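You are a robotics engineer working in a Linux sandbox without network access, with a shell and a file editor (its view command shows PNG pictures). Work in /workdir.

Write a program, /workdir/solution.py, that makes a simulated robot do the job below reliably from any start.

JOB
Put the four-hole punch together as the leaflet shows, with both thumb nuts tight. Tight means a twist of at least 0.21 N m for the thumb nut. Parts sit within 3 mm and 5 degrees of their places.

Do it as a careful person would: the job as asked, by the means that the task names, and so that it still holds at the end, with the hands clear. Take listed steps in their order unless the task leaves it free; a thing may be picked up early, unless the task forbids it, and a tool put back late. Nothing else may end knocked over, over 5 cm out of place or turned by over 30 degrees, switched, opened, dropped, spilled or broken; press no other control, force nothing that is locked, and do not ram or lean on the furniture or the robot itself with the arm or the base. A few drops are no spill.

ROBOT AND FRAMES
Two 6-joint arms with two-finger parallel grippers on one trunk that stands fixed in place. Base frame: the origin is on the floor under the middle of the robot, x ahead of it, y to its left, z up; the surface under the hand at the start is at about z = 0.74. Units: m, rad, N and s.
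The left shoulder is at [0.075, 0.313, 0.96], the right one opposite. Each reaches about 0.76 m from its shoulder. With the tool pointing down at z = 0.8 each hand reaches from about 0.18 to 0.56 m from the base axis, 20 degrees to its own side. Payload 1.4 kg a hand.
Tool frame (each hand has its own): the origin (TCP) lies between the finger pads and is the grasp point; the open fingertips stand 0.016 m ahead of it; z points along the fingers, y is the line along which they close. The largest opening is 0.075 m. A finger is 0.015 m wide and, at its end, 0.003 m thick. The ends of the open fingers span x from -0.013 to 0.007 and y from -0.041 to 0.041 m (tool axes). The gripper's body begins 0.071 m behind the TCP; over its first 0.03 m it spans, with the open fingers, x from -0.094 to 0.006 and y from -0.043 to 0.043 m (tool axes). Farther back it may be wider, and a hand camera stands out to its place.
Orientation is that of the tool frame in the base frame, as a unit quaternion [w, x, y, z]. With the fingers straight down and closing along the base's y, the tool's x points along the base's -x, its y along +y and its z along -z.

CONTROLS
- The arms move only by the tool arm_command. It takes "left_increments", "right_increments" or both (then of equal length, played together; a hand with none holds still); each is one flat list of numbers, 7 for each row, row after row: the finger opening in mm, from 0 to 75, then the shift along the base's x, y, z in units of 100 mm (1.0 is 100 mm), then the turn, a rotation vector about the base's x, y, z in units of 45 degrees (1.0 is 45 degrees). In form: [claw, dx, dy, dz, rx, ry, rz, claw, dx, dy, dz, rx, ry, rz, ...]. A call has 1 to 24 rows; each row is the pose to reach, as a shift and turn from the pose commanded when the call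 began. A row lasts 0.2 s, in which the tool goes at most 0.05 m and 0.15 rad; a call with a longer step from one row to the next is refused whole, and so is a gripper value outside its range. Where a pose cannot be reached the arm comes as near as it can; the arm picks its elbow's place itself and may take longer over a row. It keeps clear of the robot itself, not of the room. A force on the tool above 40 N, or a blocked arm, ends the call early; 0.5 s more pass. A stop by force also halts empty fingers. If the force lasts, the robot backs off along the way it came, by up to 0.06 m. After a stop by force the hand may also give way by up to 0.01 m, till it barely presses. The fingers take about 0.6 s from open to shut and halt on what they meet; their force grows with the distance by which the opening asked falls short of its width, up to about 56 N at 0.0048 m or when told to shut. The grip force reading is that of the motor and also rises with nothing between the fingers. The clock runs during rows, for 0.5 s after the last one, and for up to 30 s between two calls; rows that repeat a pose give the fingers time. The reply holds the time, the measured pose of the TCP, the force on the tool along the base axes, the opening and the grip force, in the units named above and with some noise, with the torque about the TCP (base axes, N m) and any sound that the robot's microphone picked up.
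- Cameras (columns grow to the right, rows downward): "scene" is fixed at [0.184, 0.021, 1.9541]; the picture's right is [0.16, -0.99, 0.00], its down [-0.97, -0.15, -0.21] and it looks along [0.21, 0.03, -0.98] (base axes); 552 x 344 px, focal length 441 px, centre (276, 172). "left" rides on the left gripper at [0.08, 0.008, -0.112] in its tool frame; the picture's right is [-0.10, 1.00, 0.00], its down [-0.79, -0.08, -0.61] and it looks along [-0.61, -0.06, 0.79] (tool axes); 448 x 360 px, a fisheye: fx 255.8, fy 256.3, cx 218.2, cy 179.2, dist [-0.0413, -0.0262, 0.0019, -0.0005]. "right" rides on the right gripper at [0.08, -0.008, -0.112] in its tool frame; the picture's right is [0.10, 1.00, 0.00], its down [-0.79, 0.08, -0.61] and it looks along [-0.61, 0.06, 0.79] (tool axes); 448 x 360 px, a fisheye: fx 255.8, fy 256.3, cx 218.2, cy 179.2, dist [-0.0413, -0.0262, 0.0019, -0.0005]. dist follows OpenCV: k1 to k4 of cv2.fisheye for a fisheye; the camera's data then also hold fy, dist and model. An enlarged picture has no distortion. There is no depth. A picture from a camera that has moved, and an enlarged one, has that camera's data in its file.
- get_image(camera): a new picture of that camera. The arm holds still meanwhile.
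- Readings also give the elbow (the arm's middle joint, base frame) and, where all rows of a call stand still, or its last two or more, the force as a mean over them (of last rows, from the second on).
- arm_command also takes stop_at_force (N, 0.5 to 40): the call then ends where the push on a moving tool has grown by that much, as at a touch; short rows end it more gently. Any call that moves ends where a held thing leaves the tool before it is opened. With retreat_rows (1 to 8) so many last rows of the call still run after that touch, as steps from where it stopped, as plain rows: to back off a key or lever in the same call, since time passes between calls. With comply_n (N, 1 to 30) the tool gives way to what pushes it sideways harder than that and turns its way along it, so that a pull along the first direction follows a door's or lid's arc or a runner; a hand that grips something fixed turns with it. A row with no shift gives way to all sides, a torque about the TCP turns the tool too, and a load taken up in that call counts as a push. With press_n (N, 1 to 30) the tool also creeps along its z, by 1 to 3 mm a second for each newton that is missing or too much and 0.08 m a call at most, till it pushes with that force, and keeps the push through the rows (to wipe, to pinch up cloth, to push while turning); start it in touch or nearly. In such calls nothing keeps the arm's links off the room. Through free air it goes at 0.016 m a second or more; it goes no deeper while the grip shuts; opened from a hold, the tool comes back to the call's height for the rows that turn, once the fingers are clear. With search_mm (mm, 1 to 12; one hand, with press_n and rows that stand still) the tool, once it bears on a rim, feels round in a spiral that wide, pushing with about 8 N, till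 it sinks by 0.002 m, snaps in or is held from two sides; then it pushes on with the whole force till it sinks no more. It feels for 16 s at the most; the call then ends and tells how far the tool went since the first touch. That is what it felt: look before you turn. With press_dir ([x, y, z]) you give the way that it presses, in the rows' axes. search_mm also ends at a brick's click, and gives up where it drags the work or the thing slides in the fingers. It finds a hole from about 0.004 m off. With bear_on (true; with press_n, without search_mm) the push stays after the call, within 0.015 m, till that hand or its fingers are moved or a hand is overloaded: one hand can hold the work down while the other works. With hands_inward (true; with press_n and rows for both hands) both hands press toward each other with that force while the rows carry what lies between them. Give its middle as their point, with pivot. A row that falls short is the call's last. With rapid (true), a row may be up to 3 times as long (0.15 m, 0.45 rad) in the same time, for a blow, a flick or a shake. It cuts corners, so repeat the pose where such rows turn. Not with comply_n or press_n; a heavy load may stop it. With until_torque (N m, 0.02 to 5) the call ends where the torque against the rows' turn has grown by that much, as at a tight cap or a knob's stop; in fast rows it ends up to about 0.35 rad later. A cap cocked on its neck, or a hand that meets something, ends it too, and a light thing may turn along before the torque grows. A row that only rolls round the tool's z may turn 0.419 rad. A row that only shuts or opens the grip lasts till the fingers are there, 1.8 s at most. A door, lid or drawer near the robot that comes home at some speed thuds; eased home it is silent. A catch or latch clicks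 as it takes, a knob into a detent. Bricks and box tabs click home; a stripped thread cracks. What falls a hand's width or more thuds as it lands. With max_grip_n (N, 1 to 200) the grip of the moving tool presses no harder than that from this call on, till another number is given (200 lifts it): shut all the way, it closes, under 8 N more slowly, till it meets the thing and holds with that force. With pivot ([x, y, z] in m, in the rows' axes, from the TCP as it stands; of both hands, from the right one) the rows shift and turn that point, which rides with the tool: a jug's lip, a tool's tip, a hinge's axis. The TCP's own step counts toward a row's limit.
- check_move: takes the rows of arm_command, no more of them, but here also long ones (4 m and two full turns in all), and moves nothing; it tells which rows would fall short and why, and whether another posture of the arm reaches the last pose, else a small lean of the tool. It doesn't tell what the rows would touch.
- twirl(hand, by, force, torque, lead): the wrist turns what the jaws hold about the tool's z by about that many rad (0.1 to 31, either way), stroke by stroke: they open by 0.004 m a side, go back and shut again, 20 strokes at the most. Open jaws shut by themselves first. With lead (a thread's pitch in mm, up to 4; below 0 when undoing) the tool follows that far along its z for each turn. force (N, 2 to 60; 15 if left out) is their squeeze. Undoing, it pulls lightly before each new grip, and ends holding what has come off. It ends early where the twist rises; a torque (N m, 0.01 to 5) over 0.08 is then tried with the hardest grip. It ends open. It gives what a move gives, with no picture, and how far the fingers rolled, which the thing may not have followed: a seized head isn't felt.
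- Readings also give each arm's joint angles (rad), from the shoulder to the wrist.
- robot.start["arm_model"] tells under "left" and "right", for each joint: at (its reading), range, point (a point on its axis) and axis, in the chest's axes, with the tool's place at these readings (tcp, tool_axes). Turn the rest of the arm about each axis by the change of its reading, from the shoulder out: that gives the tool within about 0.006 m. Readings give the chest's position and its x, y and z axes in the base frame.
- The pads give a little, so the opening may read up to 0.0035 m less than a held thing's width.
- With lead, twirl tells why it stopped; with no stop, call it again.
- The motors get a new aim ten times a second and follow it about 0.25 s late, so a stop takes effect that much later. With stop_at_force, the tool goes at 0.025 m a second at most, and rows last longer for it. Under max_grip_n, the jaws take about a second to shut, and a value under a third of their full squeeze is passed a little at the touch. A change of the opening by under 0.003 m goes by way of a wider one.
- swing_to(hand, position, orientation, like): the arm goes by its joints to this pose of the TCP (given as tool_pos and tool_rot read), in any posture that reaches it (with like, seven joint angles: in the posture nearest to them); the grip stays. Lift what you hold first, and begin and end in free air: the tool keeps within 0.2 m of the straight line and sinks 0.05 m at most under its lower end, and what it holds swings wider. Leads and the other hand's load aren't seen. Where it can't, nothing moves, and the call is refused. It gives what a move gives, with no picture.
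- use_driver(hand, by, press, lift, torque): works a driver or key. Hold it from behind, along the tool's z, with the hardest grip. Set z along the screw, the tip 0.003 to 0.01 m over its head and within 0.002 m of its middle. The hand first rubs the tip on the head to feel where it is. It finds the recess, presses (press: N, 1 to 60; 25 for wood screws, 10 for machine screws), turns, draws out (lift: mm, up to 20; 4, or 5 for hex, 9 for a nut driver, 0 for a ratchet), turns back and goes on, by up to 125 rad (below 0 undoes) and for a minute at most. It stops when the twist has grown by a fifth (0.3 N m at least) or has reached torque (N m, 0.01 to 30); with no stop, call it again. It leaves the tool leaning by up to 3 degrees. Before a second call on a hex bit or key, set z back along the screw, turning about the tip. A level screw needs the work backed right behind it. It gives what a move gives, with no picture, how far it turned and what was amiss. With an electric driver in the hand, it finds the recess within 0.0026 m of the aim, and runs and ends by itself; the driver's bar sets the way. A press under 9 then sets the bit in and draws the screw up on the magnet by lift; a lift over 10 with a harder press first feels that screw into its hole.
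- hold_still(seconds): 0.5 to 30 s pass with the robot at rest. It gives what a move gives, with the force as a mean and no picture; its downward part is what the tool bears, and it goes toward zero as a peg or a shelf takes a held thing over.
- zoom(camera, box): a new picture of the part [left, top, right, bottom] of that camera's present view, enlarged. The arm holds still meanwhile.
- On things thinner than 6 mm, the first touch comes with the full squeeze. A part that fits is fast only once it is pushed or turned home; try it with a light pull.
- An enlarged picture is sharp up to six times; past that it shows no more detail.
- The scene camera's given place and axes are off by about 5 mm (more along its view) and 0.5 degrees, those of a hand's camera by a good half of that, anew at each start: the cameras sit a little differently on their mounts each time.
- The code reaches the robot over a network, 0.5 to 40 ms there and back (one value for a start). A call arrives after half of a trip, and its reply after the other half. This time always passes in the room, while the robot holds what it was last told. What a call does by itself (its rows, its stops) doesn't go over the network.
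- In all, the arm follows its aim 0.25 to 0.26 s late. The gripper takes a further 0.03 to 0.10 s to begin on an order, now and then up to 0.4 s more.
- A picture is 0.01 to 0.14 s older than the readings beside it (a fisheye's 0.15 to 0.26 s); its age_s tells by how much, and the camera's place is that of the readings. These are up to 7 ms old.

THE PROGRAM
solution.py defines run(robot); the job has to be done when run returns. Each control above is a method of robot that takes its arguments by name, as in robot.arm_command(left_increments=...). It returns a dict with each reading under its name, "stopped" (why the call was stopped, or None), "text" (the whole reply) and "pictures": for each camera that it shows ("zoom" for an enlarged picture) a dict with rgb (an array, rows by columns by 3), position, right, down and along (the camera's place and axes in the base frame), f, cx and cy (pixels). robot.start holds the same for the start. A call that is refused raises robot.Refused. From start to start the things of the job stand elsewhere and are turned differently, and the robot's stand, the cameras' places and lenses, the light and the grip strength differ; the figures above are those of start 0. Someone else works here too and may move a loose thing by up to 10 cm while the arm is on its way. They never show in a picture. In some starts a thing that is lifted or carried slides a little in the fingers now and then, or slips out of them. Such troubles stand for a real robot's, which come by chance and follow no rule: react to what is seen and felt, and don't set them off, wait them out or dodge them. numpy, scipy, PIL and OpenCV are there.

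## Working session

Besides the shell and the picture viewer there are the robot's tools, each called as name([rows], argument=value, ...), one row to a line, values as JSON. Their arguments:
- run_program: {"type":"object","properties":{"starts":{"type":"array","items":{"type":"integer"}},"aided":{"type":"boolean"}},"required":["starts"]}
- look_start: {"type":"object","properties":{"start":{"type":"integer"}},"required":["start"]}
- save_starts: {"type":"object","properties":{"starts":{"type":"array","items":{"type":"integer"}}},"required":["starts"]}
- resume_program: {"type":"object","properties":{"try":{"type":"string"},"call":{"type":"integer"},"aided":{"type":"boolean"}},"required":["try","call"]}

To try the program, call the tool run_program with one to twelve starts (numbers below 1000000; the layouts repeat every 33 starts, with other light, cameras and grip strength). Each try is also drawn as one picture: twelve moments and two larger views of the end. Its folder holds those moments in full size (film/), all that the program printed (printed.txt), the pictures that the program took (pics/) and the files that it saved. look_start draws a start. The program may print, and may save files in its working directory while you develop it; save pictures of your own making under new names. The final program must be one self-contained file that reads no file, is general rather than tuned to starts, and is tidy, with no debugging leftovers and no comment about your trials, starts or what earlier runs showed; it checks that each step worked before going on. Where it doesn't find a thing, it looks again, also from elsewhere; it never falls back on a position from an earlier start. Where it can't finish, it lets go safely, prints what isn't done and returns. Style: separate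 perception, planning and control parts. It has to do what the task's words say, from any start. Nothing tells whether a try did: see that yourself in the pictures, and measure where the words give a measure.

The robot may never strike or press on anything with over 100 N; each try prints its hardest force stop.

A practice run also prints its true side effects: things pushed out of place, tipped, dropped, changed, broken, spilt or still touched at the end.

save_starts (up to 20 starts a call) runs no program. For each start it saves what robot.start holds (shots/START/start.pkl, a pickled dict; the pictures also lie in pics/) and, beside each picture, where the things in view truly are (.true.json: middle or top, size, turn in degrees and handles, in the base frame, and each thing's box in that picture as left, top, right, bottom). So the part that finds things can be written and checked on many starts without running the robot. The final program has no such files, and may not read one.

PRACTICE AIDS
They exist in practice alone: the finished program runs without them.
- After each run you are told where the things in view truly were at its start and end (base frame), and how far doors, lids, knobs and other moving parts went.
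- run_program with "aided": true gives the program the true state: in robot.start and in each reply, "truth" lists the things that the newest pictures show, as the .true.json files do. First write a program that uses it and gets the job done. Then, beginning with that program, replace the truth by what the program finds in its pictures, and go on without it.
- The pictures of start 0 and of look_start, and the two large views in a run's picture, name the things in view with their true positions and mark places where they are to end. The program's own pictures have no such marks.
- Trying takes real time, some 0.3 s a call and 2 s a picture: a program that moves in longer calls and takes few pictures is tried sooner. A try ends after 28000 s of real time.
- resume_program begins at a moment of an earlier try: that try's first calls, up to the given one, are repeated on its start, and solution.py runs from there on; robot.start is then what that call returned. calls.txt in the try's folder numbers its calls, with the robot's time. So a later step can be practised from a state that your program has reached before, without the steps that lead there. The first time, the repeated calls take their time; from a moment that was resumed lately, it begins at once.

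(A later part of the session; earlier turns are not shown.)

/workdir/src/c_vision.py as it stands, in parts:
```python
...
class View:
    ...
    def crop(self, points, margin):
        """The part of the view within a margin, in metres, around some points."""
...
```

run_program(starts=[53,54,56,58,59,60,62,63,64,71,74,85])

```text
start 53: the program ran to its end; ended at 1609 s after 978 calls; force stops 1, the hardest at 40 N; side effects: none; picture: runs/045_start53/film.png
truly, at the start (base frame, m): punch base middle [0.449, 0.004, 0.773], turned -93.0 degrees; punch die middle [0.592, 0.303, 0.748], turned -115.0 degrees; return spring middle [0.389, 0.441, 0.753], turned -4.0 degrees; punch pin middle [0.256, -0.378, 0.764], turned -79.0 degrees; punch die middle [0.387, 0.416, 0.75], turned 145.0 degrees; return spring middle [0.232, 0.28, 0.753], turned 156.0 degrees; punch pin middle [0.583, -0.056, 0.764], turned 119.0 degrees; punch die middle [0.246, 0.347, 0.748], turned -53.0 degrees; return spring middle [0.659, 0.361, 0.753], turned 53.0 degrees; punch pin middle [0.441, -0.519, 0.764], turned 179.0 degrees; punch die middle [0.591, 0.076, 0.748], turned -151.0 degrees; return spring middle [0.543, 0.036, 0.753], turned -168.0 degrees; punch pin middle [0.537, -0.331, 0.764], turned 152.0 degrees; spacer collar middle [0.518, 0.384, 0.752], turned 147.0 degrees; spacer collar middle [0.293, 0.483, 0.746], turned 116.0 degrees; paper bed middle [0.433, 0.231, 0.749], turned 0.0 degrees
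truly, at the end (base frame, m): punch base middle [0.449, 0.004, 0.773], turned -93.0 degrees; punch die middle [0.464, 0.043, 0.759], turned 58.0 degrees; return spring middle [0.469, 0.124, 0.806], turned -51.0 degrees; punch pin middle [0.455, -0.116, 0.806], turned -93.0 degrees; punch die middle [0.455, -0.117, 0.759], turned 134.0 degrees; return spring middle [0.464, 0.044, 0.806], turned -94.0 degrees; punch pin middle [0.468, 0.124, 0.806], turned 111.0 degrees; punch die middle [0.469, 0.123, 0.759], turned 179.0 degrees; return spring middle [0.456, -0.117, 0.806], turned -2.0 degrees; punch pin middle [0.46, -0.036, 0.806], turned -117.0 degrees; punch die middle [0.46, -0.037, 0.759], turned 174.0 degrees; return spring middle [0.461, -0.035, 0.806], turned 173.0 degrees; punch pin middle [0.464, 0.044, 0.806], turned -172.0 degrees; spacer collar middle [0.454, -0.155, 0.774], turned 92.0 degrees; spacer collar middle [0.471, 0.161, 0.774], turned 142.0 degrees; paper bed middle [0.455, 0.003, 0.767], turned -93.0 degrees
At 122 s: a die is seen on its seat.
At 128 s: the die lies differently.
At 187 s: a die is seen on its seat.
At 220 s: a die is seen on its seat.
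At 257 s: the left arm was stopped: stopped in row 5 (left hand): the force on the tool passed its limit at 40 N (the readings are from after the stop); the commanded pose is now the measured one.
At 361 s: a die is seen on its seat.
At 445 s: a paper bed is seen on its seat.
At 496 s: a collar is seen on its seat.
At 546 s: a collar is seen on its seat.
At 609 s: a guide bar is seen on its seat.
The twist on a thumb nut has risen to 0.44 N m after 6.2 turns.
At 961 s: a thumb nut is seen on its seat.
The twist on a thumb nut has risen to 0.58 N m after 5.3 turns.
At 1168 s: a thumb nut is seen on its seat.
At 1216 s: a spring is seen on its seat.
At 1265 s: a spring is seen on its seat.
At 1312 s: a spring is seen on its seat.
At 1360 s: a spring is seen on its seat.
At 1409 s: a pin is seen on its seat.
At 1465 s: a pin is seen on its seat.
At 1519 s: a pin is seen on its seat.
At 1561 s: a pin is seen on its seat.
At 1603 s: a handle bar is seen on its seat.
The punch is put together, and both thumb nuts are tight.

start 54: the program ran to its end; ended at 1446 s after 874 calls; force stops 0; side effects: none; picture: runs/045_start54/film.png
truly, at the start (base frame, m): punch base middle [0.433, -0.049, 0.773], turned -92.0 degrees; punch die middle [0.684, 0.223, 0.748], turned -169.0 degrees; return spring middle [0.564, 0.396, 0.753], turned 101.0 degrees; punch pin middle [0.307, -0.517, 0.764], turned -168.0 degrees; punch die middle [0.58, -0.04, 0.748], turned 99.0 degrees; return spring middle [0.547, 0.127, 0.753], turned -138.0 degrees; punch pin middle [0.635, -0.217, 0.764], turned 104.0 degrees; punch die middle [0.325, 0.258, 0.748], turned 38.0 degrees; return spring middle [0.672, 0.399, 0.753], turned 168.0 degrees; punch pin middle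 [0.45, -0.36, 0.764], turned -109.0 degrees; punch die middle [0.454, 0.469, 0.748], turned 169.0 degrees; return spring middle [0.568, 0.25, 0.753], turned -122.0 degrees; punch pin middle [0.364, -0.329, 0.764], turned 101.0 degrees; spacer collar middle [0.544, 0.441, 0.746], turned 6.0 degrees; spacer collar middle [0.333, 0.042, 0.746], turned -40.0 degrees; paper bed middle [0.476, 0.191, 0.749], turned 0.0 degrees
truly, at the end (base frame, m): punch base middle [0.433, -0.049, 0.773], turned -92.0 degrees; punch die middle [0.443, -0.169, 0.759], turned 159.0 degrees; return spring middle [0.448, -0.009, 0.806], turned 49.0 degrees; punch pin middle [0.446, -0.089, 0.806], turned -110.0 degrees; punch die middle [0.445, -0.089, 0.759], turned 102.0 degrees; return spring middle [0.446, -0.089, 0.806], turned -145.0 degrees; punch pin middle [0.45, 0.071, 0.806], turned 120.0 degrees; punch die middle [0.45, 0.071, 0.759], turned -66.0 degrees; return spring middle [0.443, -0.171, 0.806], turned 109.0 degrees; punch pin middle [0.448, -0.009, 0.806], turned -73.0 degrees; punch die middle [0.448, -0.009, 0.759], turned 112.0 degrees; return spring middle [0.45, 0.071, 0.806], turned -151.0 degrees; punch pin middle [0.443, -0.169, 0.806], turned 175.0 degrees; spacer collar middle [0.452, 0.109, 0.774], turned -38.0 degrees; spacer collar middle [0.441, -0.208, 0.774], turned -137.0 degrees; paper bed middle [0.439, -0.05, 0.767], turned -92.0 degrees
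At 138 s: a die is seen on its seat.
At 174 s: a die is seen on its seat.
At 216 s: a die is seen on its seat.
At 265 s: a die is seen on its seat.
At 328 s: a paper bed is seen on its seat.
At 347 s: the collar lies differently.
At 372 s: the collar lies differently.
At 415 s: a collar is seen on its seat.
At 426 s: the collar has gone from its place.
At 512 s: a collar is seen on its seat.
At 558 s: a guide bar is seen on its seat.
The twist on a thumb nut has risen to 0.45 N m after 5.2 turns.
At 736 s: a thumb nut is seen on its seat.
The twist on a thumb nut has risen to 0.49 N m after 5.2 turns.
At 954 s: a thumb nut is seen on its seat.
At 990 s: a spring is seen on its seat.
At 1029 s: a spring is seen on its seat.
At 1062 s: a spring is seen on its seat.
At 1109 s: a spring is seen on its seat.
At 1171 s: a pin is seen on its seat.
At 1228 s: a pin is seen on its seat.
At 1282 s: a pin is seen on its seat.
At 1324 s: a pin is seen on its seat.
At 1441 s: a handle bar is seen on its seat.
The punch is put together, and both thumb nuts are tight.

start 56: the program ran to its end; ended at 1592 s after 1772 calls; force stops 0; side effects: none; picture: runs/045_start56/film.png
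truly, at the start (base frame, m): punch base middle [0.397, 0.097, 0.773], turned 133.0 degrees; punch die middle [0.526, 0.539, 0.748], turned 89.0 degrees; return spring middle [0.714, 0.384, 0.753], turned 13.0 degrees; punch pin middle [0.21, -0.355, 0.764], turned 38.0 degrees; punch die middle [0.194, 0.568, 0.748], turned -140.0 degrees; return spring middle [0.473, 0.528, 0.747], turned -2.0 degrees; punch pin middle [0.422, -0.296, 0.77], turned -172.0 degrees; punch die middle [0.511, 0.59, 0.748], turned 7.0 degrees; return spring middle [0.548, 0.408, 0.753], turned 70.0 degrees; punch pin middle [0.628, -0.285, 0.764], turned 97.0 degrees; punch die middle [0.633, 0.315, 0.748], turned 160.0 degrees; return spring middle [0.578, 0.358, 0.753], turned 10.0 degrees; punch pin middle [0.422, -0.362, 0.764], turned 67.0 degrees; spacer collar middle [0.342, 0.4, 0.746], turned 137.0 degrees; spacer collar middle [0.614, 0.432, 0.746], turned 7.0 degrees; paper bed middle [0.363, 0.338, 0.749], turned 1.0 degrees
truly, at the end (base frame, m): punch base middle [0.397, 0.097, 0.773], turned 133.0 degrees; punch die middle [0.36, 0.117, 0.759], turned 32.0 degrees; return spring middle [0.714, 0.384, 0.753], turned 13.0 degrees; punch pin middle [0.21, -0.355, 0.764], turned 38.0 degrees; punch die middle [0.305, 0.176, 0.759], turned 137.0 degrees; return spring middle [0.473, 0.528, 0.747], turned -2.0 degrees; punch pin middle [0.422, -0.296, 0.77], turned -172.0 degrees; punch die middle [0.414, 0.059, 0.759], turned -64.0 degrees; return spring middle [0.548, 0.408, 0.753], turned 70.0 degrees; punch pin middle [0.628, -0.285, 0.764], turned 97.0 degrees; return spring middle [0.578, 0.358, 0.753], turned 10.0 degrees; punch pin middle [0.422, -0.362,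 0.764], turned 67.0 degrees; spacer collar middle [0.279, 0.203, 0.774], turned -150.0 degrees; spacer collar middle [0.496, -0.027, 0.774], turned -38.0 degrees; paper bed middle [0.393, 0.092, 0.767], turned 133.0 degrees; guide bar middle [0.382, -0.123, 0.748], turned -4.0 degrees
At 125 s: a die is seen on its seat.
At 180 s: a die is seen on its seat.
At 218 s: a die is seen on its seat.
At 258 s: a die is seen on its seat.
At 356 s: a paper bed is seen on its seat.
At 397 s: a collar is seen on its seat.
At 438 s: a collar is seen on its seat.
At 438 s: no guide bar is within reach.
At 469 s: no guide bar is within reach.
At 511 s: no guide bar is within reach.
At 553 s: no guide bar is within reach.
At 597 s: no guide bar is within reach.
At 646 s: no guide bar is within reach.
At 683 s: no guide bar is within reach.
At 722 s: no guide bar is within reach.
At 770 s: no guide bar is within reach.
At 811 s: no guide bar is within reach.
At 846 s: no guide bar is within reach.
At 884 s: no guide bar is within reach.
At 924 s: no guide bar is within reach.
At 966 s: no guide bar is within reach.
At 1014 s: no guide bar is within reach.
At 1049 s: no guide bar is within reach.
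At 1086 s: no guide bar is within reach.
At 1122 s: no guide bar is within reach.
At 1158 s: no guide bar is within reach.
At 1193 s: no guide bar is within reach.
At 1228 s: no guide bar is within reach.
At 1265 s: no guide bar is within reach.
At 1301 s: no guide bar is within reach.
At 1337 s: no guide bar is within reach.
At 1369 s: no guide bar is within reach.
At 1406 s: no guide bar is within reach.
At 1442 s: no guide bar is within reach.
At 1475 s: no guide bar is within reach.
At 1512 s: no guide bar is within reach.
At 1548 s: no guide bar is within reach.
At 1581 s: no guide bar is within reach.
Not finished: no guide bar is within reach. Still to be fitted: guide bar, thumb nut, spring, pin, handle bar.

start 58: the program ran to its end; ended at 1292 s after 758 calls; force stops 0; side effects: none; picture: runs/045_start58/film.png
truly, at the start (base frame, m): punch base middle [0.469, -0.038, 0.773], turned -91.0 degrees; punch die middle [0.341, 0.075, 0.748], turned 90.0 degrees; return spring middle [0.567, 0.085, 0.753], turned -154.0 degrees; punch pin middle [0.413, -0.549, 0.764], turned 17.0 degrees; punch die middle [0.54, 0.25, 0.748], turned -40.0 degrees; return spring middle [0.446, 0.457, 0.753], turned 40.0 degrees; punch pin middle [0.624, -0.093, 0.764], turned -58.0 degrees; punch die middle [0.462, 0.418, 0.748], turned -136.0 degrees; return spring middle [0.375, 0.392, 0.753], turned -40.0 degrees; punch pin middle [0.619, -0.5, 0.764], turned -100.0 degrees; punch die middle [0.611, 0.113, 0.748], turned -89.0 degrees; return spring middle [0.321, 0.342, 0.753], turned 127.0 degrees; punch pin middle [0.631, -0.178, 0.764], turned -121.0 degrees; spacer collar middle [0.589, 0.404, 0.746], turned 81.0 degrees; spacer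 collar middle [0.561, 0.357, 0.752], turned -136.0 degrees; paper bed middle [0.475, 0.192, 0.749], turned 0.0 degrees
truly, at the end (base frame, m): punch base middle [0.469, -0.038, 0.773], turned -91.0 degrees; punch die middle [0.48, -0.158, 0.759], turned 72.0 degrees; return spring middle [0.48, -0.157, 0.806], turned -130.0 degrees; punch pin middle [0.48, -0.157, 0.806], turned 35.0 degrees; punch die middle [0.482, 0.002, 0.759], turned -9.0 degrees; return spring middle [0.481, -0.077, 0.806], turned -26.0 degrees; punch pin middle [0.484, 0.083, 0.806], turned -92.0 degrees; punch die middle [0.483, 0.082, 0.759], turned 173.0 degrees; return spring middle [0.482, 0.004, 0.806], turned -104.0 degrees; punch pin middle [0.483, 0.003, 0.806], turned -73.0 degrees; punch die middle [0.481, -0.078, 0.759], turned -107.0 degrees; return spring middle [0.484, 0.083, 0.806], turned 140.0 degrees; punch pin middle [0.482, -0.077, 0.806], turned -130.0 degrees; spacer collar middle [0.48, -0.196, 0.774], turned 15.0 degrees; spacer collar middle [0.485, 0.12, 0.774], turned -128.0 degrees; paper bed middle [0.475, -0.038, 0.767], turned -90.0 degrees
At 122 s: a die is seen on its seat.
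At 166 s: a die is seen on its seat.
At 200 s: a die is seen on its seat.
At 237 s: a die is seen on its seat.
At 304 s: a paper bed is seen on its seat.
At 343 s: a collar is seen on its seat.
At 401 s: a collar is seen on its seat.
At 458 s: a guide bar is seen on its seat.
The twist on a thumb nut has risen to 0.44 N m after 5.2 turns.
At 648 s: a thumb nut is seen on its seat.
The twist on a thumb nut has risen to 0.46 N m after 5.2 turns.
At 845 s: a thumb nut is seen on its seat.
At 856 s: the spring lies differently.
At 908 s: a spring is seen on its seat.
At 957 s: a spring is seen on its seat.
At 994 s: a spring is seen on its seat.
At 1030 s: a spring is seen on its seat.
At 1089 s: a pin is seen on its seat.
At 1133 s: a pin is seen on its seat.
At 1188 s: a pin is seen on its seat.
At 1231 s: a pin is seen on its seat.
At 1287 s: a handle bar is seen on its seat.
The punch is put together, and both thumb nuts are tight.

start 59: the program ran to its end; ended at 1403 s after 855 calls; force stops 0; side effects: none; picture: runs/045_start59/film.png
truly, at the start (base frame, m): punch base middle [0.387, 0.049, 0.773], turned -89.0 degrees; punch die middle [0.184, 0.203, 0.748], turned 68.0 degrees; return spring middle [0.44, 0.542, 0.753], turned 129.0 degrees; punch pin middle [0.653, -0.164, 0.764], turned 154.0 degrees; punch die middle [0.245, 0.534, 0.748], turned -145.0 degrees; return spring middle [0.207, 0.367, 0.753], turned -86.0 degrees; punch pin middle [0.432, -0.316, 0.77], turned 151.0 degrees; punch die middle [0.287, 0.346, 0.748], turned -136.0 degrees; return spring middle [0.539, 0.35, 0.753], turned -95.0 degrees; punch pin middle [0.43, -0.452, 0.764], turned 71.0 degrees; punch die middle [0.334, 0.56, 0.748], turned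 -52.0 degrees; return spring middle [0.292, 0.116, 0.753], turned -139.0 degrees; punch pin middle [0.475, -0.066, 0.764], turned 25.0 degrees; spacer collar middle [0.545, 0.438, 0.746], turned 7.0 degrees; spacer collar middle [0.231, 0.042, 0.746], turned 58.0 degrees; paper bed middle [0.38, 0.288, 0.749], turned 0.0 degrees
truly, at the end (base frame, m): punch base middle [0.387, 0.049, 0.773], turned -89.0 degrees; punch die middle [0.402, -0.071, 0.759], turned 136.0 degrees; return spring middle [0.402, 0.011, 0.806], turned 47.0 degrees; punch pin middle [0.397, 0.17, 0.806], turned 175.0 degrees; punch die middle [0.398, 0.09, 0.759], turned -162.0 degrees; return spring middle [0.398, 0.091, 0.806], turned 155.0 degrees; punch pin middle [0.403, -0.07, 0.806], turned -173.0 degrees; punch die middle [0.397, 0.17, 0.759], turned 172.0 degrees; return spring middle [0.402, -0.069, 0.806], turned -136.0 degrees; punch pin middle [0.401, 0.011, 0.806], turned 164.0 degrees; punch die middle [0.4, 0.01, 0.759], turned -140.0 degrees; return spring middle [0.397, 0.17, 0.806], turned 170.0 degrees; punch pin middle [0.398, 0.091, 0.806], turned 50.0 degrees; spacer collar middle [0.403, -0.109, 0.774], turned -44.0 degrees; spacer collar middle [0.396, 0.208, 0.774], turned -57.0 degrees; paper bed middle [0.393, 0.049, 0.767], turned -89.0 degrees
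At 126 s: a die is seen on its seat.
At 175 s: a die is seen on its seat.
At 185 s: the die lies differently.
At 227 s: a die is seen on its seat.
At 276 s: a die is seen on its seat.
At 293 s: the left arm was stopped: stopped in row 9 (left hand): the held thing left the tool; the commanded pose is now the measured one.
At 301 s: the paper bed has gone from its place.
At 409 s: a paper bed is seen on its seat.
At 449 s: a collar is seen on its seat.
At 488 s: a collar is seen on its seat.
At 551 s: a guide bar is seen on its seat.
The twist on a thumb nut has risen to 0.45 N m after 5.2 turns.
At 732 s: a thumb nut is seen on its seat.
The twist on a thumb nut has risen to 0.69 N m after 5.2 turns.
At 986 s: a thumb nut is seen on its seat.
At 1034 s: a spring is seen on its seat.
At 1084 s: a spring is seen on its seat.
At 1122 s: a spring is seen on its seat.
At 1158 s: a spring is seen on its seat.
At 1216 s: a pin is seen on its seat.
At 1260 s: a pin is seen on its seat.
At 1310 s: a pin is seen on its seat.
At 1354 s: a pin is seen on its seat.
At 1397 s: a handle bar is seen on its seat.
The punch is put together, and both thumb nuts are tight.

start 60: the program ran to its end; ended at 1360 s after 766 calls; force stops 0; side effects: none; picture: runs/045_start60/film.png
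truly, at the start (base frame, m): punch base middle [0.39, 0.058, 0.773], turned -95.0 degrees; punch die middle [0.486, 0.342, 0.748], turned 22.0 degrees; return spring middle [0.492, 0.181, 0.753], turned -123.0 degrees; punch pin middle [0.542, 0.006, 0.764], turned -43.0 degrees; punch die middle [0.598, 0.162, 0.748], turned 102.0 degrees; return spring middle [0.595, 0.423, 0.753], turned -117.0 degrees; punch pin middle [0.343, -0.282, 0.77], turned 82.0 degrees; punch die middle [0.647, 0.325, 0.748], turned 157.0 degrees; return spring middle [0.547, 0.135, 0.753], turned -70.0 degrees; punch pin middle [0.623, -0.357, 0.764], turned -13.0 degrees; punch die middle [0.486, 0.032, 0.748], turned 56.0 degrees; return spring middle [0.445, 0.558, 0.753], turned 129.0 degrees; punch pin middle [0.463, -0.355, 0.77], turned -173.0 degrees; spacer collar middle [0.695, 0.359, 0.746], turned -19.0 degrees; spacer collar middle [0.249, 0.056, 0.746], turned -37.0 degrees; paper bed middle [0.43, 0.288, 0.749], turned 0.0 degrees
truly, at the end (base frame, m): punch base middle [0.39, 0.058, 0.773], turned -95.0 degrees; punch die middle [0.413, 0.176, 0.759], turned 26.0 degrees; return spring middle [0.414, 0.178, 0.806], turned -107.0 degrees; punch pin middle [0.414, 0.178, 0.806], turned -30.0 degrees; punch die middle [0.399, 0.017, 0.759], turned 77.0 degrees; return spring middle [0.392, -0.062, 0.806], turned -174.0 degrees; punch pin middle [0.392, -0.061, 0.806], turned 174.0 degrees; punch die middle [0.391, -0.063, 0.759], turned 97.0 degrees; return spring middle [0.399, 0.018, 0.806], turned -87.0 degrees; punch pin middle [0.406, 0.098, 0.806], turned 50.0 degrees; punch die middle [0.407, 0.097, 0.759], turned -123.0 degrees; return spring middle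 [0.406, 0.098, 0.806], turned 76.0 degrees; punch pin middle [0.4, 0.019, 0.806], turned -75.0 degrees; spacer collar middle [0.388, -0.1, 0.774], turned -89.0 degrees; spacer collar middle [0.417, 0.215, 0.774], turned -46.0 degrees; paper bed middle [0.396, 0.057, 0.767], turned -95.0 degrees
At 132 s: a die is seen on its seat.
At 188 s: a die is seen on its seat.
At 238 s: a die is seen on its seat.
At 291 s: a die is seen on its seat.
At 365 s: a paper bed is seen on its seat.
At 416 s: a collar is seen on its seat.
At 460 s: a collar is seen on its seat.
At 535 s: a guide bar is seen on its seat.
The twist on a thumb nut has risen to 0.45 N m after 5.2 turns.
At 710 s: a thumb nut is seen on its seat.
The twist on a thumb nut has risen to 0.44 N m after 5.3 turns.
At 925 s: a thumb nut is seen on its seat.
At 975 s: a spring is seen on its seat.
At 1025 s: a spring is seen on its seat.
At 1075 s: a spring is seen on its seat.
At 1118 s: a spring is seen on its seat.
At 1169 s: a pin is seen on its seat.
At 1213 s: a pin is seen on its seat.
At 1264 s: a pin is seen on its seat.
At 1312 s: a pin is seen on its seat.
At 1354 s: a handle bar is seen on its seat.
The punch is put together, and both thumb nuts are tight.

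start 62: the program ran to its end; ended at 1734 s after 1055 calls; force stops 0; side effects: none; picture: runs/045_start62/film.png
truly, at the start (base frame, m): punch base middle [0.447, 0.093, 0.773], turned -92.0 degrees; punch die middle [0.243, 0.462, 0.748], turned 122.0 degrees; return spring middle [0.59, 0.44, 0.753], turned 112.0 degrees; punch pin middle [0.501, -0.393, 0.764], turned -42.0 degrees; punch die middle [0.553, 0.272, 0.748], turned 9.0 degrees; return spring middle [0.522, 0.552, 0.753], turned 29.0 degrees; punch pin middle [0.371, -0.261, 0.77], turned -131.0 degrees; punch die middle [0.539, 0.062, 0.748], turned 83.0 degrees; return spring middle [0.484, 0.554, 0.753], turned 167.0 degrees; punch pin middle [0.583, -0.066, 0.764], turned 84.0 degrees; punch die middle [0.541, 0.178, 0.748], turned -96.0 degrees; return spring middle [0.491, 0.399, 0.753], turned 48.0 degrees; punch pin middle [0.688, -0.206, 0.764], turned -51.0 degrees; spacer collar middle [0.347, 0.57, 0.746], turned -84.0 degrees; spacer collar middle [0.326, 0.23, 0.746], turned 160.0 degrees; paper bed middle [0.423, 0.335, 0.749], turned 3.0 degrees
truly, at the end (base frame, m): punch base middle [0.447, 0.093, 0.773], turned -92.0 degrees; punch die middle [0.465, 0.212, 0.759], turned -43.0 degrees; return spring middle [0.457, -0.027, 0.806], turned 70.0 degrees; punch pin middle [0.456, -0.027, 0.806], turned -1.0 degrees; punch die middle [0.456, -0.027, 0.759], turned -60.0 degrees; return spring middle [0.461, 0.055, 0.806], turned -46.0 degrees; punch pin middle [0.465, 0.214, 0.806], turned -49.0 degrees; punch die middle [0.459, 0.053, 0.759], turned 64.0 degrees; return spring middle [0.463, 0.133, 0.806], turned 100.0 degrees; punch pin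 middle [0.459, 0.053, 0.806], turned 99.0 degrees; punch die middle [0.461, 0.133, 0.759], turned -129.0 degrees; return spring middle [0.465, 0.213, 0.806], turned 22.0 degrees; punch pin middle [0.463, 0.133, 0.806], turned -7.0 degrees; spacer collar middle [0.455, -0.065, 0.774], turned -177.0 degrees; spacer collar middle [0.466, 0.251, 0.774], turned 92.0 degrees; paper bed middle [0.453, 0.092, 0.767], turned -92.0 degrees
At 120 s: a die is seen on its seat.
At 131 s: the die lies differently.
At 181 s: a die is seen on its seat.
At 231 s: a die is seen on its seat.
At 270 s: a die is seen on its seat.
At 354 s: a paper bed is seen on its seat.
At 392 s: a collar is seen on its seat.
At 446 s: a collar is seen on its seat.
At 537 s: a guide bar is seen on its seat.
The twist on a thumb nut has risen to 0.46 N m after 5.2 turns.
At 721 s: a thumb nut is seen on its seat.
At 760 s: the thumb nut lies differently.
The twist on a thumb nut has risen to 0.49 N m after 6.0 turns.
At 1112 s: a thumb nut is seen on its seat.
At 1161 s: a spring is seen on its seat.
At 1212 s: a spring is seen on its seat.
At 1265 s: a spring is seen on its seat.
At 1304 s: a spring is seen on its seat.
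At 1398 s: the pin doesn't go into its seat.
At 1454 s: a spring is seen on its seat.
At 1459 s: a spring is seen on its seat.
At 1464 s: a spring is seen on its seat.
At 1469 s: a spring is seen on its seat.
At 1523 s: a pin is seen on its seat.
At 1590 s: a pin is seen on its seat.
At 1642 s: a pin is seen on its seat.
At 1684 s: a pin is seen on its seat.
At 1727 s: a handle bar is seen on its seat.
The punch is put together, and both thumb nuts are tight.

start 63: the program ran to its end; ended at 2156 s after 1324 calls; force stops 0; side effects: none; picture: runs/045_start63/film.png
truly, at the start (base frame, m): punch base middle [0.461, -0.058, 0.773], turned -89.0 degrees; punch die middle [0.443, 0.422, 0.748], turned -123.0 degrees; return spring middle [0.48, 0.242, 0.753], turned 84.0 degrees; punch pin middle [0.442, -0.392, 0.77], turned -53.0 degrees; punch die middle [0.37, -0.046, 0.748], turned -18.0 degrees; return spring middle [0.527, 0.242, 0.753], turned 74.0 degrees; punch pin middle [0.655, -0.176, 0.764], turned 139.0 degrees; punch die middle [0.491, 0.317, 0.755], turned -174.0 degrees; return spring middle [0.659, -0.014, 0.753], turned 21.0 degrees; punch pin middle [0.561, -0.547, 0.764], turned 21.0 degrees; punch die middle [0.616, 0.471, 0.748], turned 95.0 degrees; return spring middle [0.693, 0.298, 0.753], turned -69.0 degrees; punch pin middle [0.354, -0.106, 0.764], turned -122.0 degrees; spacer collar middle [0.652, 0.258, 0.746], turned 64.0 degrees; spacer collar middle [0.619, 0.434, 0.746], turned -2.0 degrees; paper bed middle [0.482, 0.179, 0.749], turned 3.0 degrees
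truly, at the end (base frame, m): punch base middle [0.461, -0.058, 0.773], turned -89.0 degrees; punch die middle [0.472, 0.062, 0.759], turned 162.0 degrees; return spring middle [0.472, 0.063, 0.806], turned 37.0 degrees; punch pin middle [0.472, 0.063, 0.806], turned 118.0 degrees; punch die middle [0.476, -0.178, 0.759], turned -35.0 degrees; return spring middle [0.473, -0.018, 0.806], turned 34.0 degrees; punch pin middle [0.475, -0.098, 0.806], turned 110.0 degrees; punch die middle [0.474, -0.098, 0.759], turned -155.0 degrees; return spring middle [0.478, -0.177, 0.806], turned -10.0 degrees; punch pin middle [0.473, -0.017, 0.806], turned 72.0 degrees; punch die middle [0.473, -0.018, 0.759], turned 62.0 degrees; return spring middle [0.474, -0.098, 0.806], turned -119.0 degrees; punch pin middle [0.476, -0.178, 0.806], turned -138.0 degrees; spacer collar middle [0.476, -0.216, 0.774], turned 50.0 degrees; spacer collar middle [0.471, 0.1, 0.774], turned -42.0 degrees; paper bed middle [0.466, -0.058, 0.767], turned -89.0 degrees
At 135 s: a die is seen on its seat.
At 180 s: a die is seen on its seat.
At 233 s: a die is seen on its seat.
At 302 s: the die lies differently.
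At 322 s: the die lies differently.
At 347 s: the die lies differently.
At 372 s: the die lies differently.
At 394 s: the die lies differently.
At 408 s: the die has gone from its place.
At 447 s: the die lies differently.
At 523 s: a die is seen on its seat.
At 582 s: a paper bed is seen on its seat.
At 633 s: a collar is seen on its seat.
At 705 s: a collar is seen on its seat.
At 750 s: a guide bar is seen on its seat.
The twist on a thumb nut has risen to 0.44 N m after 5.2 turns.
At 939 s: a thumb nut is seen on its seat.
The twist on a thumb nut has risen to 0.43 N m after 5.2 turns.
At 1158 s: a thumb nut is seen on its seat.
At 1193 s: a spring is seen on its seat.
At 1239 s: a spring is seen on its seat.
At 1293 s: a spring is seen on its seat.
At 1357 s: a spring is seen on its seat.
At 1427 s: a pin is seen on its seat.
At 1595 s: the pin doesn't go into its seat.
At 1647 s: a spring is seen on its seat.
At 1652 s: a spring is seen on its seat.
At 1656 s: a spring is seen on its seat.
At 1665 s: the pin lies differently.
At 1676 s: the pin lies differently.
At 1730 s: a pin is seen on its seat.
At 1787 s: a pin is seen on its seat.
At 1937 s: the pin doesn't go into its seat.
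At 1986 s: a spring is seen on its seat.
At 2007 s: the fingers missed the pin.
At 2103 s: a pin is seen on its seat.
At 2151 s: a handle bar is seen on its seat.
The punch is put together, and both thumb nuts are tight.

start 64: the program ran to its end; ended at 1386 s after 769 calls; force stops 0; side effects: none; picture: runs/045_start64/film.png
truly, at the start (base frame, m): punch base middle [0.426, 0.06, 0.773], turned -92.0 degrees; punch die middle [0.258, 0.163, 0.748], turned -168.0 degrees; return spring middle [0.608, 0.475, 0.753], turned -158.0 degrees; punch pin middle [0.584, -0.131, 0.764], turned -147.0 degrees; punch die middle [0.588, 0.337, 0.748], turned -84.0 degrees; return spring middle [0.369, 0.518, 0.753], turned -81.0 degrees; punch pin middle [0.419, -0.425, 0.764], turned 11.0 degrees; punch die middle [0.302, 0.516, 0.748], turned -174.0 degrees; return spring middle [0.575, 0.1, 0.753], turned -26.0 degrees; punch pin middle [0.523, -0.306, 0.77], turned 84.0 degrees; punch die middle [0.281, 0.451, 0.748], turned -103.0 degrees; return spring middle [0.622, 0.408, 0.753], turned -4.0 degrees; punch pin middle [0.505, -0.042, 0.764], turned 71.0 degrees; spacer collar middle [0.422, 0.354, 0.746], turned -77.0 degrees; spacer collar middle [0.436, 0.574, 0.746], turned -21.0 degrees; paper bed middle [0.39, 0.29, 0.749], turned 0.0 degrees
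truly, at the end (base frame, m): punch base middle [0.426, 0.06, 0.773], turned -92.0 degrees; punch die middle [0.443, 0.179, 0.759], turned 172.0 degrees; return spring middle [0.436, -0.06, 0.806], turned 156.0 degrees; punch pin middle [0.44, 0.099, 0.806], turned -107.0 degrees; punch die middle [0.435, -0.061, 0.759], turned -139.0 degrees; return spring middle [0.444, 0.179, 0.806], turned -130.0 degrees; punch pin middle [0.435, -0.061, 0.806], turned 63.0 degrees; punch die middle [0.437, 0.019, 0.759], turned -169.0 degrees; return spring middle [0.44, 0.099, 0.806], turned -35.0 degrees; punch pin middle [0.438, 0.019, 0.806], turned 123.0 degrees; punch die middle [0.44, 0.099, 0.759], turned -99.0 degrees; return spring middle [0.439, 0.019, 0.806], turned -46.0 degrees; punch pin middle [0.443, 0.179, 0.806], turned 87.0 degrees; spacer collar middle [0.433, -0.099, 0.774], turned 155.0 degrees; spacer collar middle [0.444, 0.217, 0.774], turned -87.0 degrees; paper bed middle [0.432, 0.058, 0.767], turned -92.0 degrees
At 138 s: a die is seen on its seat.
At 177 s: a die is seen on its seat.
At 217 s: a die is seen on its seat.
At 253 s: a die is seen on its seat.
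At 329 s: a paper bed is seen on its seat.
At 371 s: a collar is seen on its seat.
At 426 s: a collar is seen on its seat.
At 479 s: a guide bar is seen on its seat.
The twist on a thumb nut has risen to 0.45 N m after 5.2 turns.
At 668 s: a thumb nut is seen on its seat.
The twist on a thumb nut has risen to 0.44 N m after 5.3 turns.
At 905 s: a thumb nut is seen on its seat.
At 961 s: a spring is seen on its seat.
At 1010 s: a spring is seen on its seat.
At 1061 s: a spring is seen on its seat.
At 1112 s: a spring is seen on its seat.
At 1172 s: a pin is seen on its seat.
At 1228 s: a pin is seen on its seat.
At 1290 s: a pin is seen on its seat.
At 1338 s: a pin is seen on its seat.
At 1380 s: a handle bar is seen on its seat.
The punch is put together, and both thumb nuts are tight.

start 71: the program ran to its end; ended at 4414 s after 2665 calls; force stops 0; side effects: none; picture: runs/045_start71/film.png
truly, at the start (base frame, m): punch base middle [0.443, 0.049, 0.773], turned -95.0 degrees; punch die middle [0.689, 0.256, 0.748], turned 99.0 degrees; return spring middle [0.524, 0.423, 0.759], turned 30.0 degrees; punch pin middle [0.338, -0.37, 0.764], turned 120.0 degrees; punch die middle [0.278, 0.406, 0.748], turned -179.0 degrees; return spring middle [0.458, 0.342, 0.753], turned 37.0 degrees; punch pin middle [0.629, -0.084, 0.764], turned 145.0 degrees; punch die middle [0.669, 0.086, 0.748], turned 55.0 degrees; return spring middle [0.641, 0.431, 0.753], turned 88.0 degrees; punch pin middle [0.422, -0.487, 0.764], turned -66.0 degrees; punch die middle [0.487, 0.575, 0.748], turned 166.0 degrees; return spring middle [0.325, 0.364, 0.753], turned 171.0 degrees; punch pin middle [0.656, -0.339, 0.764], turned -30.0 degrees; spacer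 collar middle [0.639, 0.367, 0.746], turned -82.0 degrees; spacer collar middle [0.365, 0.541, 0.746], turned -152.0 degrees; paper bed middle [0.48, 0.288, 0.749], turned 0.0 degrees
truly, at the end (base frame, m): punch base middle [0.443, 0.049, 0.773], turned -95.0 degrees; punch die middle [0.452, 0.008, 0.759], turned 65.0 degrees; return spring middle [0.452, 0.009, 0.806], turned -103.0 degrees; punch pin middle [0.446, -0.071, 0.806], turned 95.0 degrees; punch die middle [0.467, 0.167, 0.759], turned 49.0 degrees; return spring middle [0.461, 0.09, 0.806], turned 116.0 degrees; punch pin middle [0.468, 0.168, 0.806], turned 49.0 degrees; punch die middle [0.445, -0.072, 0.759], turned 29.0 degrees; return spring middle [0.446, -0.072, 0.806], turned -36.0 degrees; punch pin middle [0.453, 0.009, 0.806], turned -58.0 degrees; punch die middle [0.459, 0.088, 0.759], turned 131.0 degrees; return spring middle [0.468, 0.167, 0.806], turned -8.0 degrees; punch pin middle [0.461, 0.088, 0.806], turned -46.0 degrees; spacer collar middle [0.471, 0.206, 0.774], turned 148.0 degrees; paper bed middle [0.449, 0.048, 0.767], turned -95.0 degrees; guide bar middle [0.456, 0.049, 0.788], turned 85.0 degrees
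5.2 turns.
At 684 s: a thumb nut is seen on its seat.
The twist on a thumb nut has risen to 0.47 N m after 5.2 turns.
At 903 s: a thumb nut is seen on its seat.
At 952 s: a spring is seen on its seat.
At 990 s: a spring is seen on its seat.
At 1041 s: a spring is seen on its seat.
At 1085 s: a spring is seen on its seat.
At 1149 s: a pin is seen on its seat.
At 1209 s: a pin is seen on its seat.
At 1254 s: a pin is seen on its seat.
At 1296 s: a pin is seen on its seat.
At 1344 s: the handle bar isn't seen on its seat.
At 1612 s: the handle bar doesn't go into its seat.
At 1663 s: a pin is seen on its seat.
At 1668 s: a pin is seen on its seat.
At 1673 s: a pin is seen on its seat.
At 1678 s: a pin is seen on its seat.
At 1911 s: the handle bar doesn't go into its seat.
At 1963 s: a pin is seen on its seat.
At 1968 s: a pin is seen on its seat.
At 1973 s: a pin is seen on its seat.
At 1977 s: a pin is seen on its seat.
At 2226 s: the handle bar doesn't go into its seat.
At 2283 s: a pin is seen on its seat.
At 2288 s: a pin is seen on its seat.
At 2293 s: a pin is seen on its seat.
At 2298 s: a pin is seen on its seat.
At 2535 s: the handle bar doesn't go into its seat.
At 2592 s: a pin is seen on its seat.
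At 2597 s: a pin is seen on its seat.
At 2602 s: a pin is seen on its seat.
At 2607 s: a pin is seen on its seat.
At 2846 s: the handle bar doesn't go into its seat.
At 2903 s: a pin is seen on its seat.
At 2908 s: a pin is seen on its seat.
At 2913 s: a pin is seen on its seat.
At 2917 s: a pin is seen on its seat.
At 3194 s: the handle bar doesn't go into its seat.
At 3246 s: a pin is seen on its seat.
At 3251 s: a pin is seen on its seat.
At 3256 s: a pin is seen on its seat.
At 3260 s: a pin is seen on its seat.
At 3492 s: the handle bar doesn't go into its seat.
At 3543 s: a pin is seen on its seat.
At 3548 s: a pin is seen on its seat.
At 3553 s: a pin is seen on its seat.
At 3558 s: a pin is seen on its seat.
At 3787 s: the handle bar doesn't go into its seat.
At 3839 s: a pin is seen on its seat.
At 3844 s: a pin is seen on its seat.
At 3849 s: a pin is seen on its seat.
At 3854 s: a pin is seen on its seat.
At 4085 s: the handle bar doesn't go into its seat.
At 4138 s: a pin is seen on its seat.
At 4143 s: a pin is seen on its seat.
At 4147 s: a pin is seen on its seat.
At 4152 s: a pin is seen on its seat.
At 4393 s: the handle bar doesn't go into its seat.
Not finished: the handle bar doesn't go into its seat. Still to be fitted: handle bar.

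start 74: the program ran to its end; ended at 2633 s after 1666 calls; force stops 0; side effects: none; picture: runs/045_start74/film.png
truly, at the start (base frame, m): punch base middle [0.537, -0.041, 0.773], turned 101.0 degrees; punch die middle [0.401, 0.008, 0.748], turned -18.0 degrees; return spring middle [0.367, -0.041, 0.753], turned 36.0 degrees; punch pin middle [0.69, -0.366, 0.764], turned 124.0 degrees; punch die middle [0.364, 0.11, 0.748], turned -180.0 degrees; return spring middle [0.768, 0.29, 0.753], turned 84.0 degrees; punch pin middle [0.478, -0.516, 0.764], turned -108.0 degrees; punch die middle [0.329, -0.001, 0.748], turned -21.0 degrees; return spring middle [0.403, 0.38, 0.753], turned -179.0 degrees; punch pin middle [0.638, -0.161, 0.764], turned -115.0 degrees; punch die middle [0.324, 0.266, 0.748], turned -8.0 degrees; return spring middle [0.661, 0.296, 0.753], turned -8.0 degrees; punch pin middle [0.734, -0.299, 0.764], turned 15.0 degrees; spacer collar middle [0.427, 0.245, 0.746], turned 2.0 degrees; spacer collar middle [0.491, 0.436, 0.746], turned -162.0 degrees; paper bed middle [0.48, 0.188, 0.749], turned 0.0 degrees
truly, at the end (base frame, m): punch base middle [0.537, -0.041, 0.773], turned 101.0 degrees; punch die middle [0.532, -0.083, 0.759], turned -24.0 degrees; return spring middle [0.546, -0.161, 0.806], turned 10.0 degrees; punch pin middle [0.517, -0.005, 0.806], turned 154.0 degrees; punch die middle [0.517, -0.005, 0.759], turned -175.0 degrees; return spring middle [0.532, -0.083, 0.806], turned 47.0 degrees; punch pin middle [0.546, -0.162, 0.806], turned -65.0 degrees; punch die middle [0.547, -0.161, 0.759], turned 139.0 degrees; return spring middle [0.502, 0.075, 0.806], turned 160.0 degrees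; punch pin middle [0.532, -0.084, 0.806], turned -94.0 degrees; punch die middle [0.502, 0.074, 0.759], turned -28.0 degrees; return spring middle [0.517, -0.004, 0.806], turned -6.0 degrees; punch pin middle [0.501, 0.073, 0.806], turned 55.0 degrees; spacer collar middle [0.494, 0.112, 0.774], turned 81.0 degrees; spacer collar middle [0.554, -0.199, 0.774], turned 98.0 degrees; paper bed middle [0.532, -0.042, 0.767], turned 101.0 degrees
At 123 s: a die is seen on its seat.
At 185 s: a die is seen on its seat.
At 219 s: a die is seen on its seat.
At 266 s: a die is seen on its seat.
At 366 s: a paper bed is seen on its seat.
At 423 s: a collar is seen on its seat.
At 497 s: a collar is seen on its seat.
At 548 s: the guide bar doesn't sit right.
At 548 s: no guide bar is within reach.
At 601 s: the guide bar lies differently.
At 612 s: the guide bar lies differently.
At 621 s: the guide bar has gone from its place.
At 670 s: the guide bar has gone from its place.
At 719 s: no guide bar is within reach.
At 761 s: no guide bar is within reach.
At 803 s: the guide bar lies differently.
At 832 s: the left arm was stopped: stopped in row 4 (left hand): the held thing left the tool; the commanded pose is now the measured one.
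At 843 s: the guide bar lies differently.
At 855 s: the guide bar lies differently.
At 872 s: the fingers missed the guide bar.
At 926 s: the guide bar has gone from its place.
At 1077 s: the guide bar can't be put down as it is held.
At 1257 s: the guide bar isn't seen on its seat.
At 1363 s: a guide bar is seen on its seat.
The twist on a thumb nut has risen to 0.04 N m after 5.8 turns.
The twist on a thumb nut has risen to 0.51 N m after 5.8 turns.
At 1873 s: a thumb nut is seen on its seat.
The twist on a thumb nut has risen to 0.49 N m after 5.1 turns.
At 2096 s: a thumb nut is seen on its seat.
At 2144 s: a spring is seen on its seat.
At 2186 s: a spring is seen on its seat.
At 2240 s: a spring is seen on its seat.
At 2324 s: a spring is seen on its seat.
At 2383 s: a pin is seen on its seat.
At 2441 s: a pin is seen on its seat.
At 2497 s: a pin is seen on its seat.
At 2543 s: a pin is seen on its seat.
At 2627 s: a handle bar is seen on its seat.
The punch is put together, and both thumb nuts are tight.

start 85: the program ran to its end; ended at 1261 s after 804 calls; force stops 0; side effects: none; picture: runs/045_start85/film.png
truly, at the start (base frame, m): punch base middle [0.47, 0.044, 0.773], turned -91.0 degrees; punch die middle [0.723, 0.35, 0.748], turned 168.0 degrees; return spring middle [0.458, 0.514, 0.753], turned -47.0 degrees; punch pin middle [0.622, -0.257, 0.764], turned -87.0 degrees; punch die middle [0.438, 0.348, 0.748], turned 69.0 degrees; return spring middle [0.324, 0.437, 0.753], turned -165.0 degrees; punch pin middle [0.545, 0.046, 0.764], turned -109.0 degrees; punch die middle [0.328, 0.032, 0.748], turned 86.0 degrees; return spring middle [0.391, 0.406, 0.759], turned 19.0 degrees; punch pin middle [0.557, -0.055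, 0.764], turned 146.0 degrees; punch die middle [0.494, 0.425, 0.754], turned 170.0 degrees; return spring middle [0.283, 0.175, 0.753], turned -90.0 degrees; punch pin middle [0.615, -0.327, 0.764], turned -159.0 degrees; spacer collar middle [0.597, 0.349, 0.746], turned -149.0 degrees; spacer collar middle [0.598, 0.147, 0.746], turned -17.0 degrees; paper bed middle [0.48, 0.288, 0.749], turned 0.0 degrees
truly, at the end (base frame, m): punch base middle [0.47, 0.044, 0.773], turned -91.0 degrees; return spring middle [0.458, 0.514, 0.753], turned -47.0 degrees; punch pin middle [0.622, -0.257, 0.764], turned -87.0 degrees; punch die middle [0.48, -0.076, 0.759], turned -9.0 degrees; return spring middle [0.324, 0.437, 0.753], turned -165.0 degrees; punch pin middle [0.545, 0.046, 0.764], turned -109.0 degrees; punch die middle [0.485, 0.164, 0.759], turned -52.0 degrees; return spring middle [0.391, 0.406, 0.759], turned 19.0 degrees; punch pin middle [0.557, -0.055, 0.764], turned 146.0 degrees; punch die middle [0.484, 0.083, 0.759], turned -92.0 degrees; return spring middle [0.283, 0.175, 0.753], turned -90.0 degrees; punch pin middle [0.615, -0.327, 0.764], turned -159.0 degrees; spacer collar middle [0.486, 0.202, 0.774], turned -34.0 degrees; paper bed middle [0.476, 0.043, 0.767], turned -91.0 degrees; guide bar middle [0.483, 0.043, 0.788], turned 89.0 degrees; press bar middle [0.421, -0.258, 0.751], turned -3.0 degrees
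At 151 s: a die is seen on its seat.
At 158 s: the die lies differently.
At 222 s: a die is seen on its seat.
At 333 s: a die is seen on its seat.
At 333 s: no die is within reach.
At 416 s: no die is within reach.
At 602 s: a die is seen on its seat.
At 667 s: a paper bed is seen on its seat.
At 707 s: a collar is seen on its seat.
At 757 s: a collar is seen on its seat.
At 808 s: a guide bar is seen on its seat.
At 813 s: the thumb nut lies differently.
The twist on a thumb nut has risen to 0.46 N m after 5.1 turns.
At 1001 s: a thumb nut is seen on its seat.
Not finished: a thumb nut doesn't come tight. Still to be fitted: thumb nut, spring, pin, handle bar.
While standing clear: the left arm was stopped: a pose is out of reach.
```

```bash
cd /workdir; python3 - <<'E'
from PIL import Image
import glob
ims=[]
for s in (56,71,85):
    im=Image.open(f'runs/045_start{s}/film.png').convert('RGB'); print(im.size); ims.append(im)
w,h=ims[0].size
W=Image.new('RGB',(w,int(h*0.42)*3))
for i,im in enumerate(ims): W.paste(im.crop((0,h-int(h*0.42),w,h)),(0,i*int(h*0.42)))
W.save('/tmp/w/s.png')
E
ls runs/045_start85/pics | tail -6; ls runs/045_start85/film | tail -4; tail -32 runs/045_start85/calls.txt | tr '\n' ';'
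```

```text
(1280, 1000)
(1280, 1000)
(1280, 1000)
790_zoom.json
790_zoom.png
793_zoom.json
793_zoom.png
794_zoom.json
794_zoom.png
08_788s.png
09_928s.png
10_1086s.png
11_1261s.png
773 1213.1 s arm_command;774 1214.0 s arm_command;775 1215.0 s arm_command;776 1218.6 s arm_command;777 1219.9 s arm_command;778 1221.0 s arm_command;779 1222.0 s arm_command;780 1225.1 s arm_command;781 1226.4 s arm_command;782 1227.3 s arm_command;783 1228.3 s arm_command;784 1230.0 s arm_command;785 1231.5 s arm_command;786 1232.8 s arm_command;787 1234.0 s arm_command;788 1235.5 s arm_command;789 1237.2 s arm_command;790 1238.5 s arm_command;791 1239.4 s arm_command;792 1240.3 s arm_command;793 1244.0 s arm_command;794 1245.3 s arm_command;795 1246.2 s arm_command;796 1247.1 s arm_command;797 1250.4 s arm_command;798 1251.8 s arm_command;799 1252.7 s arm_command;800 1254.4 s arm_command;801 1255.7 s arm_command;802 1256.4 s arm_command;803 1257.8 s arm_command;804 1261.3 s arm_command;
```

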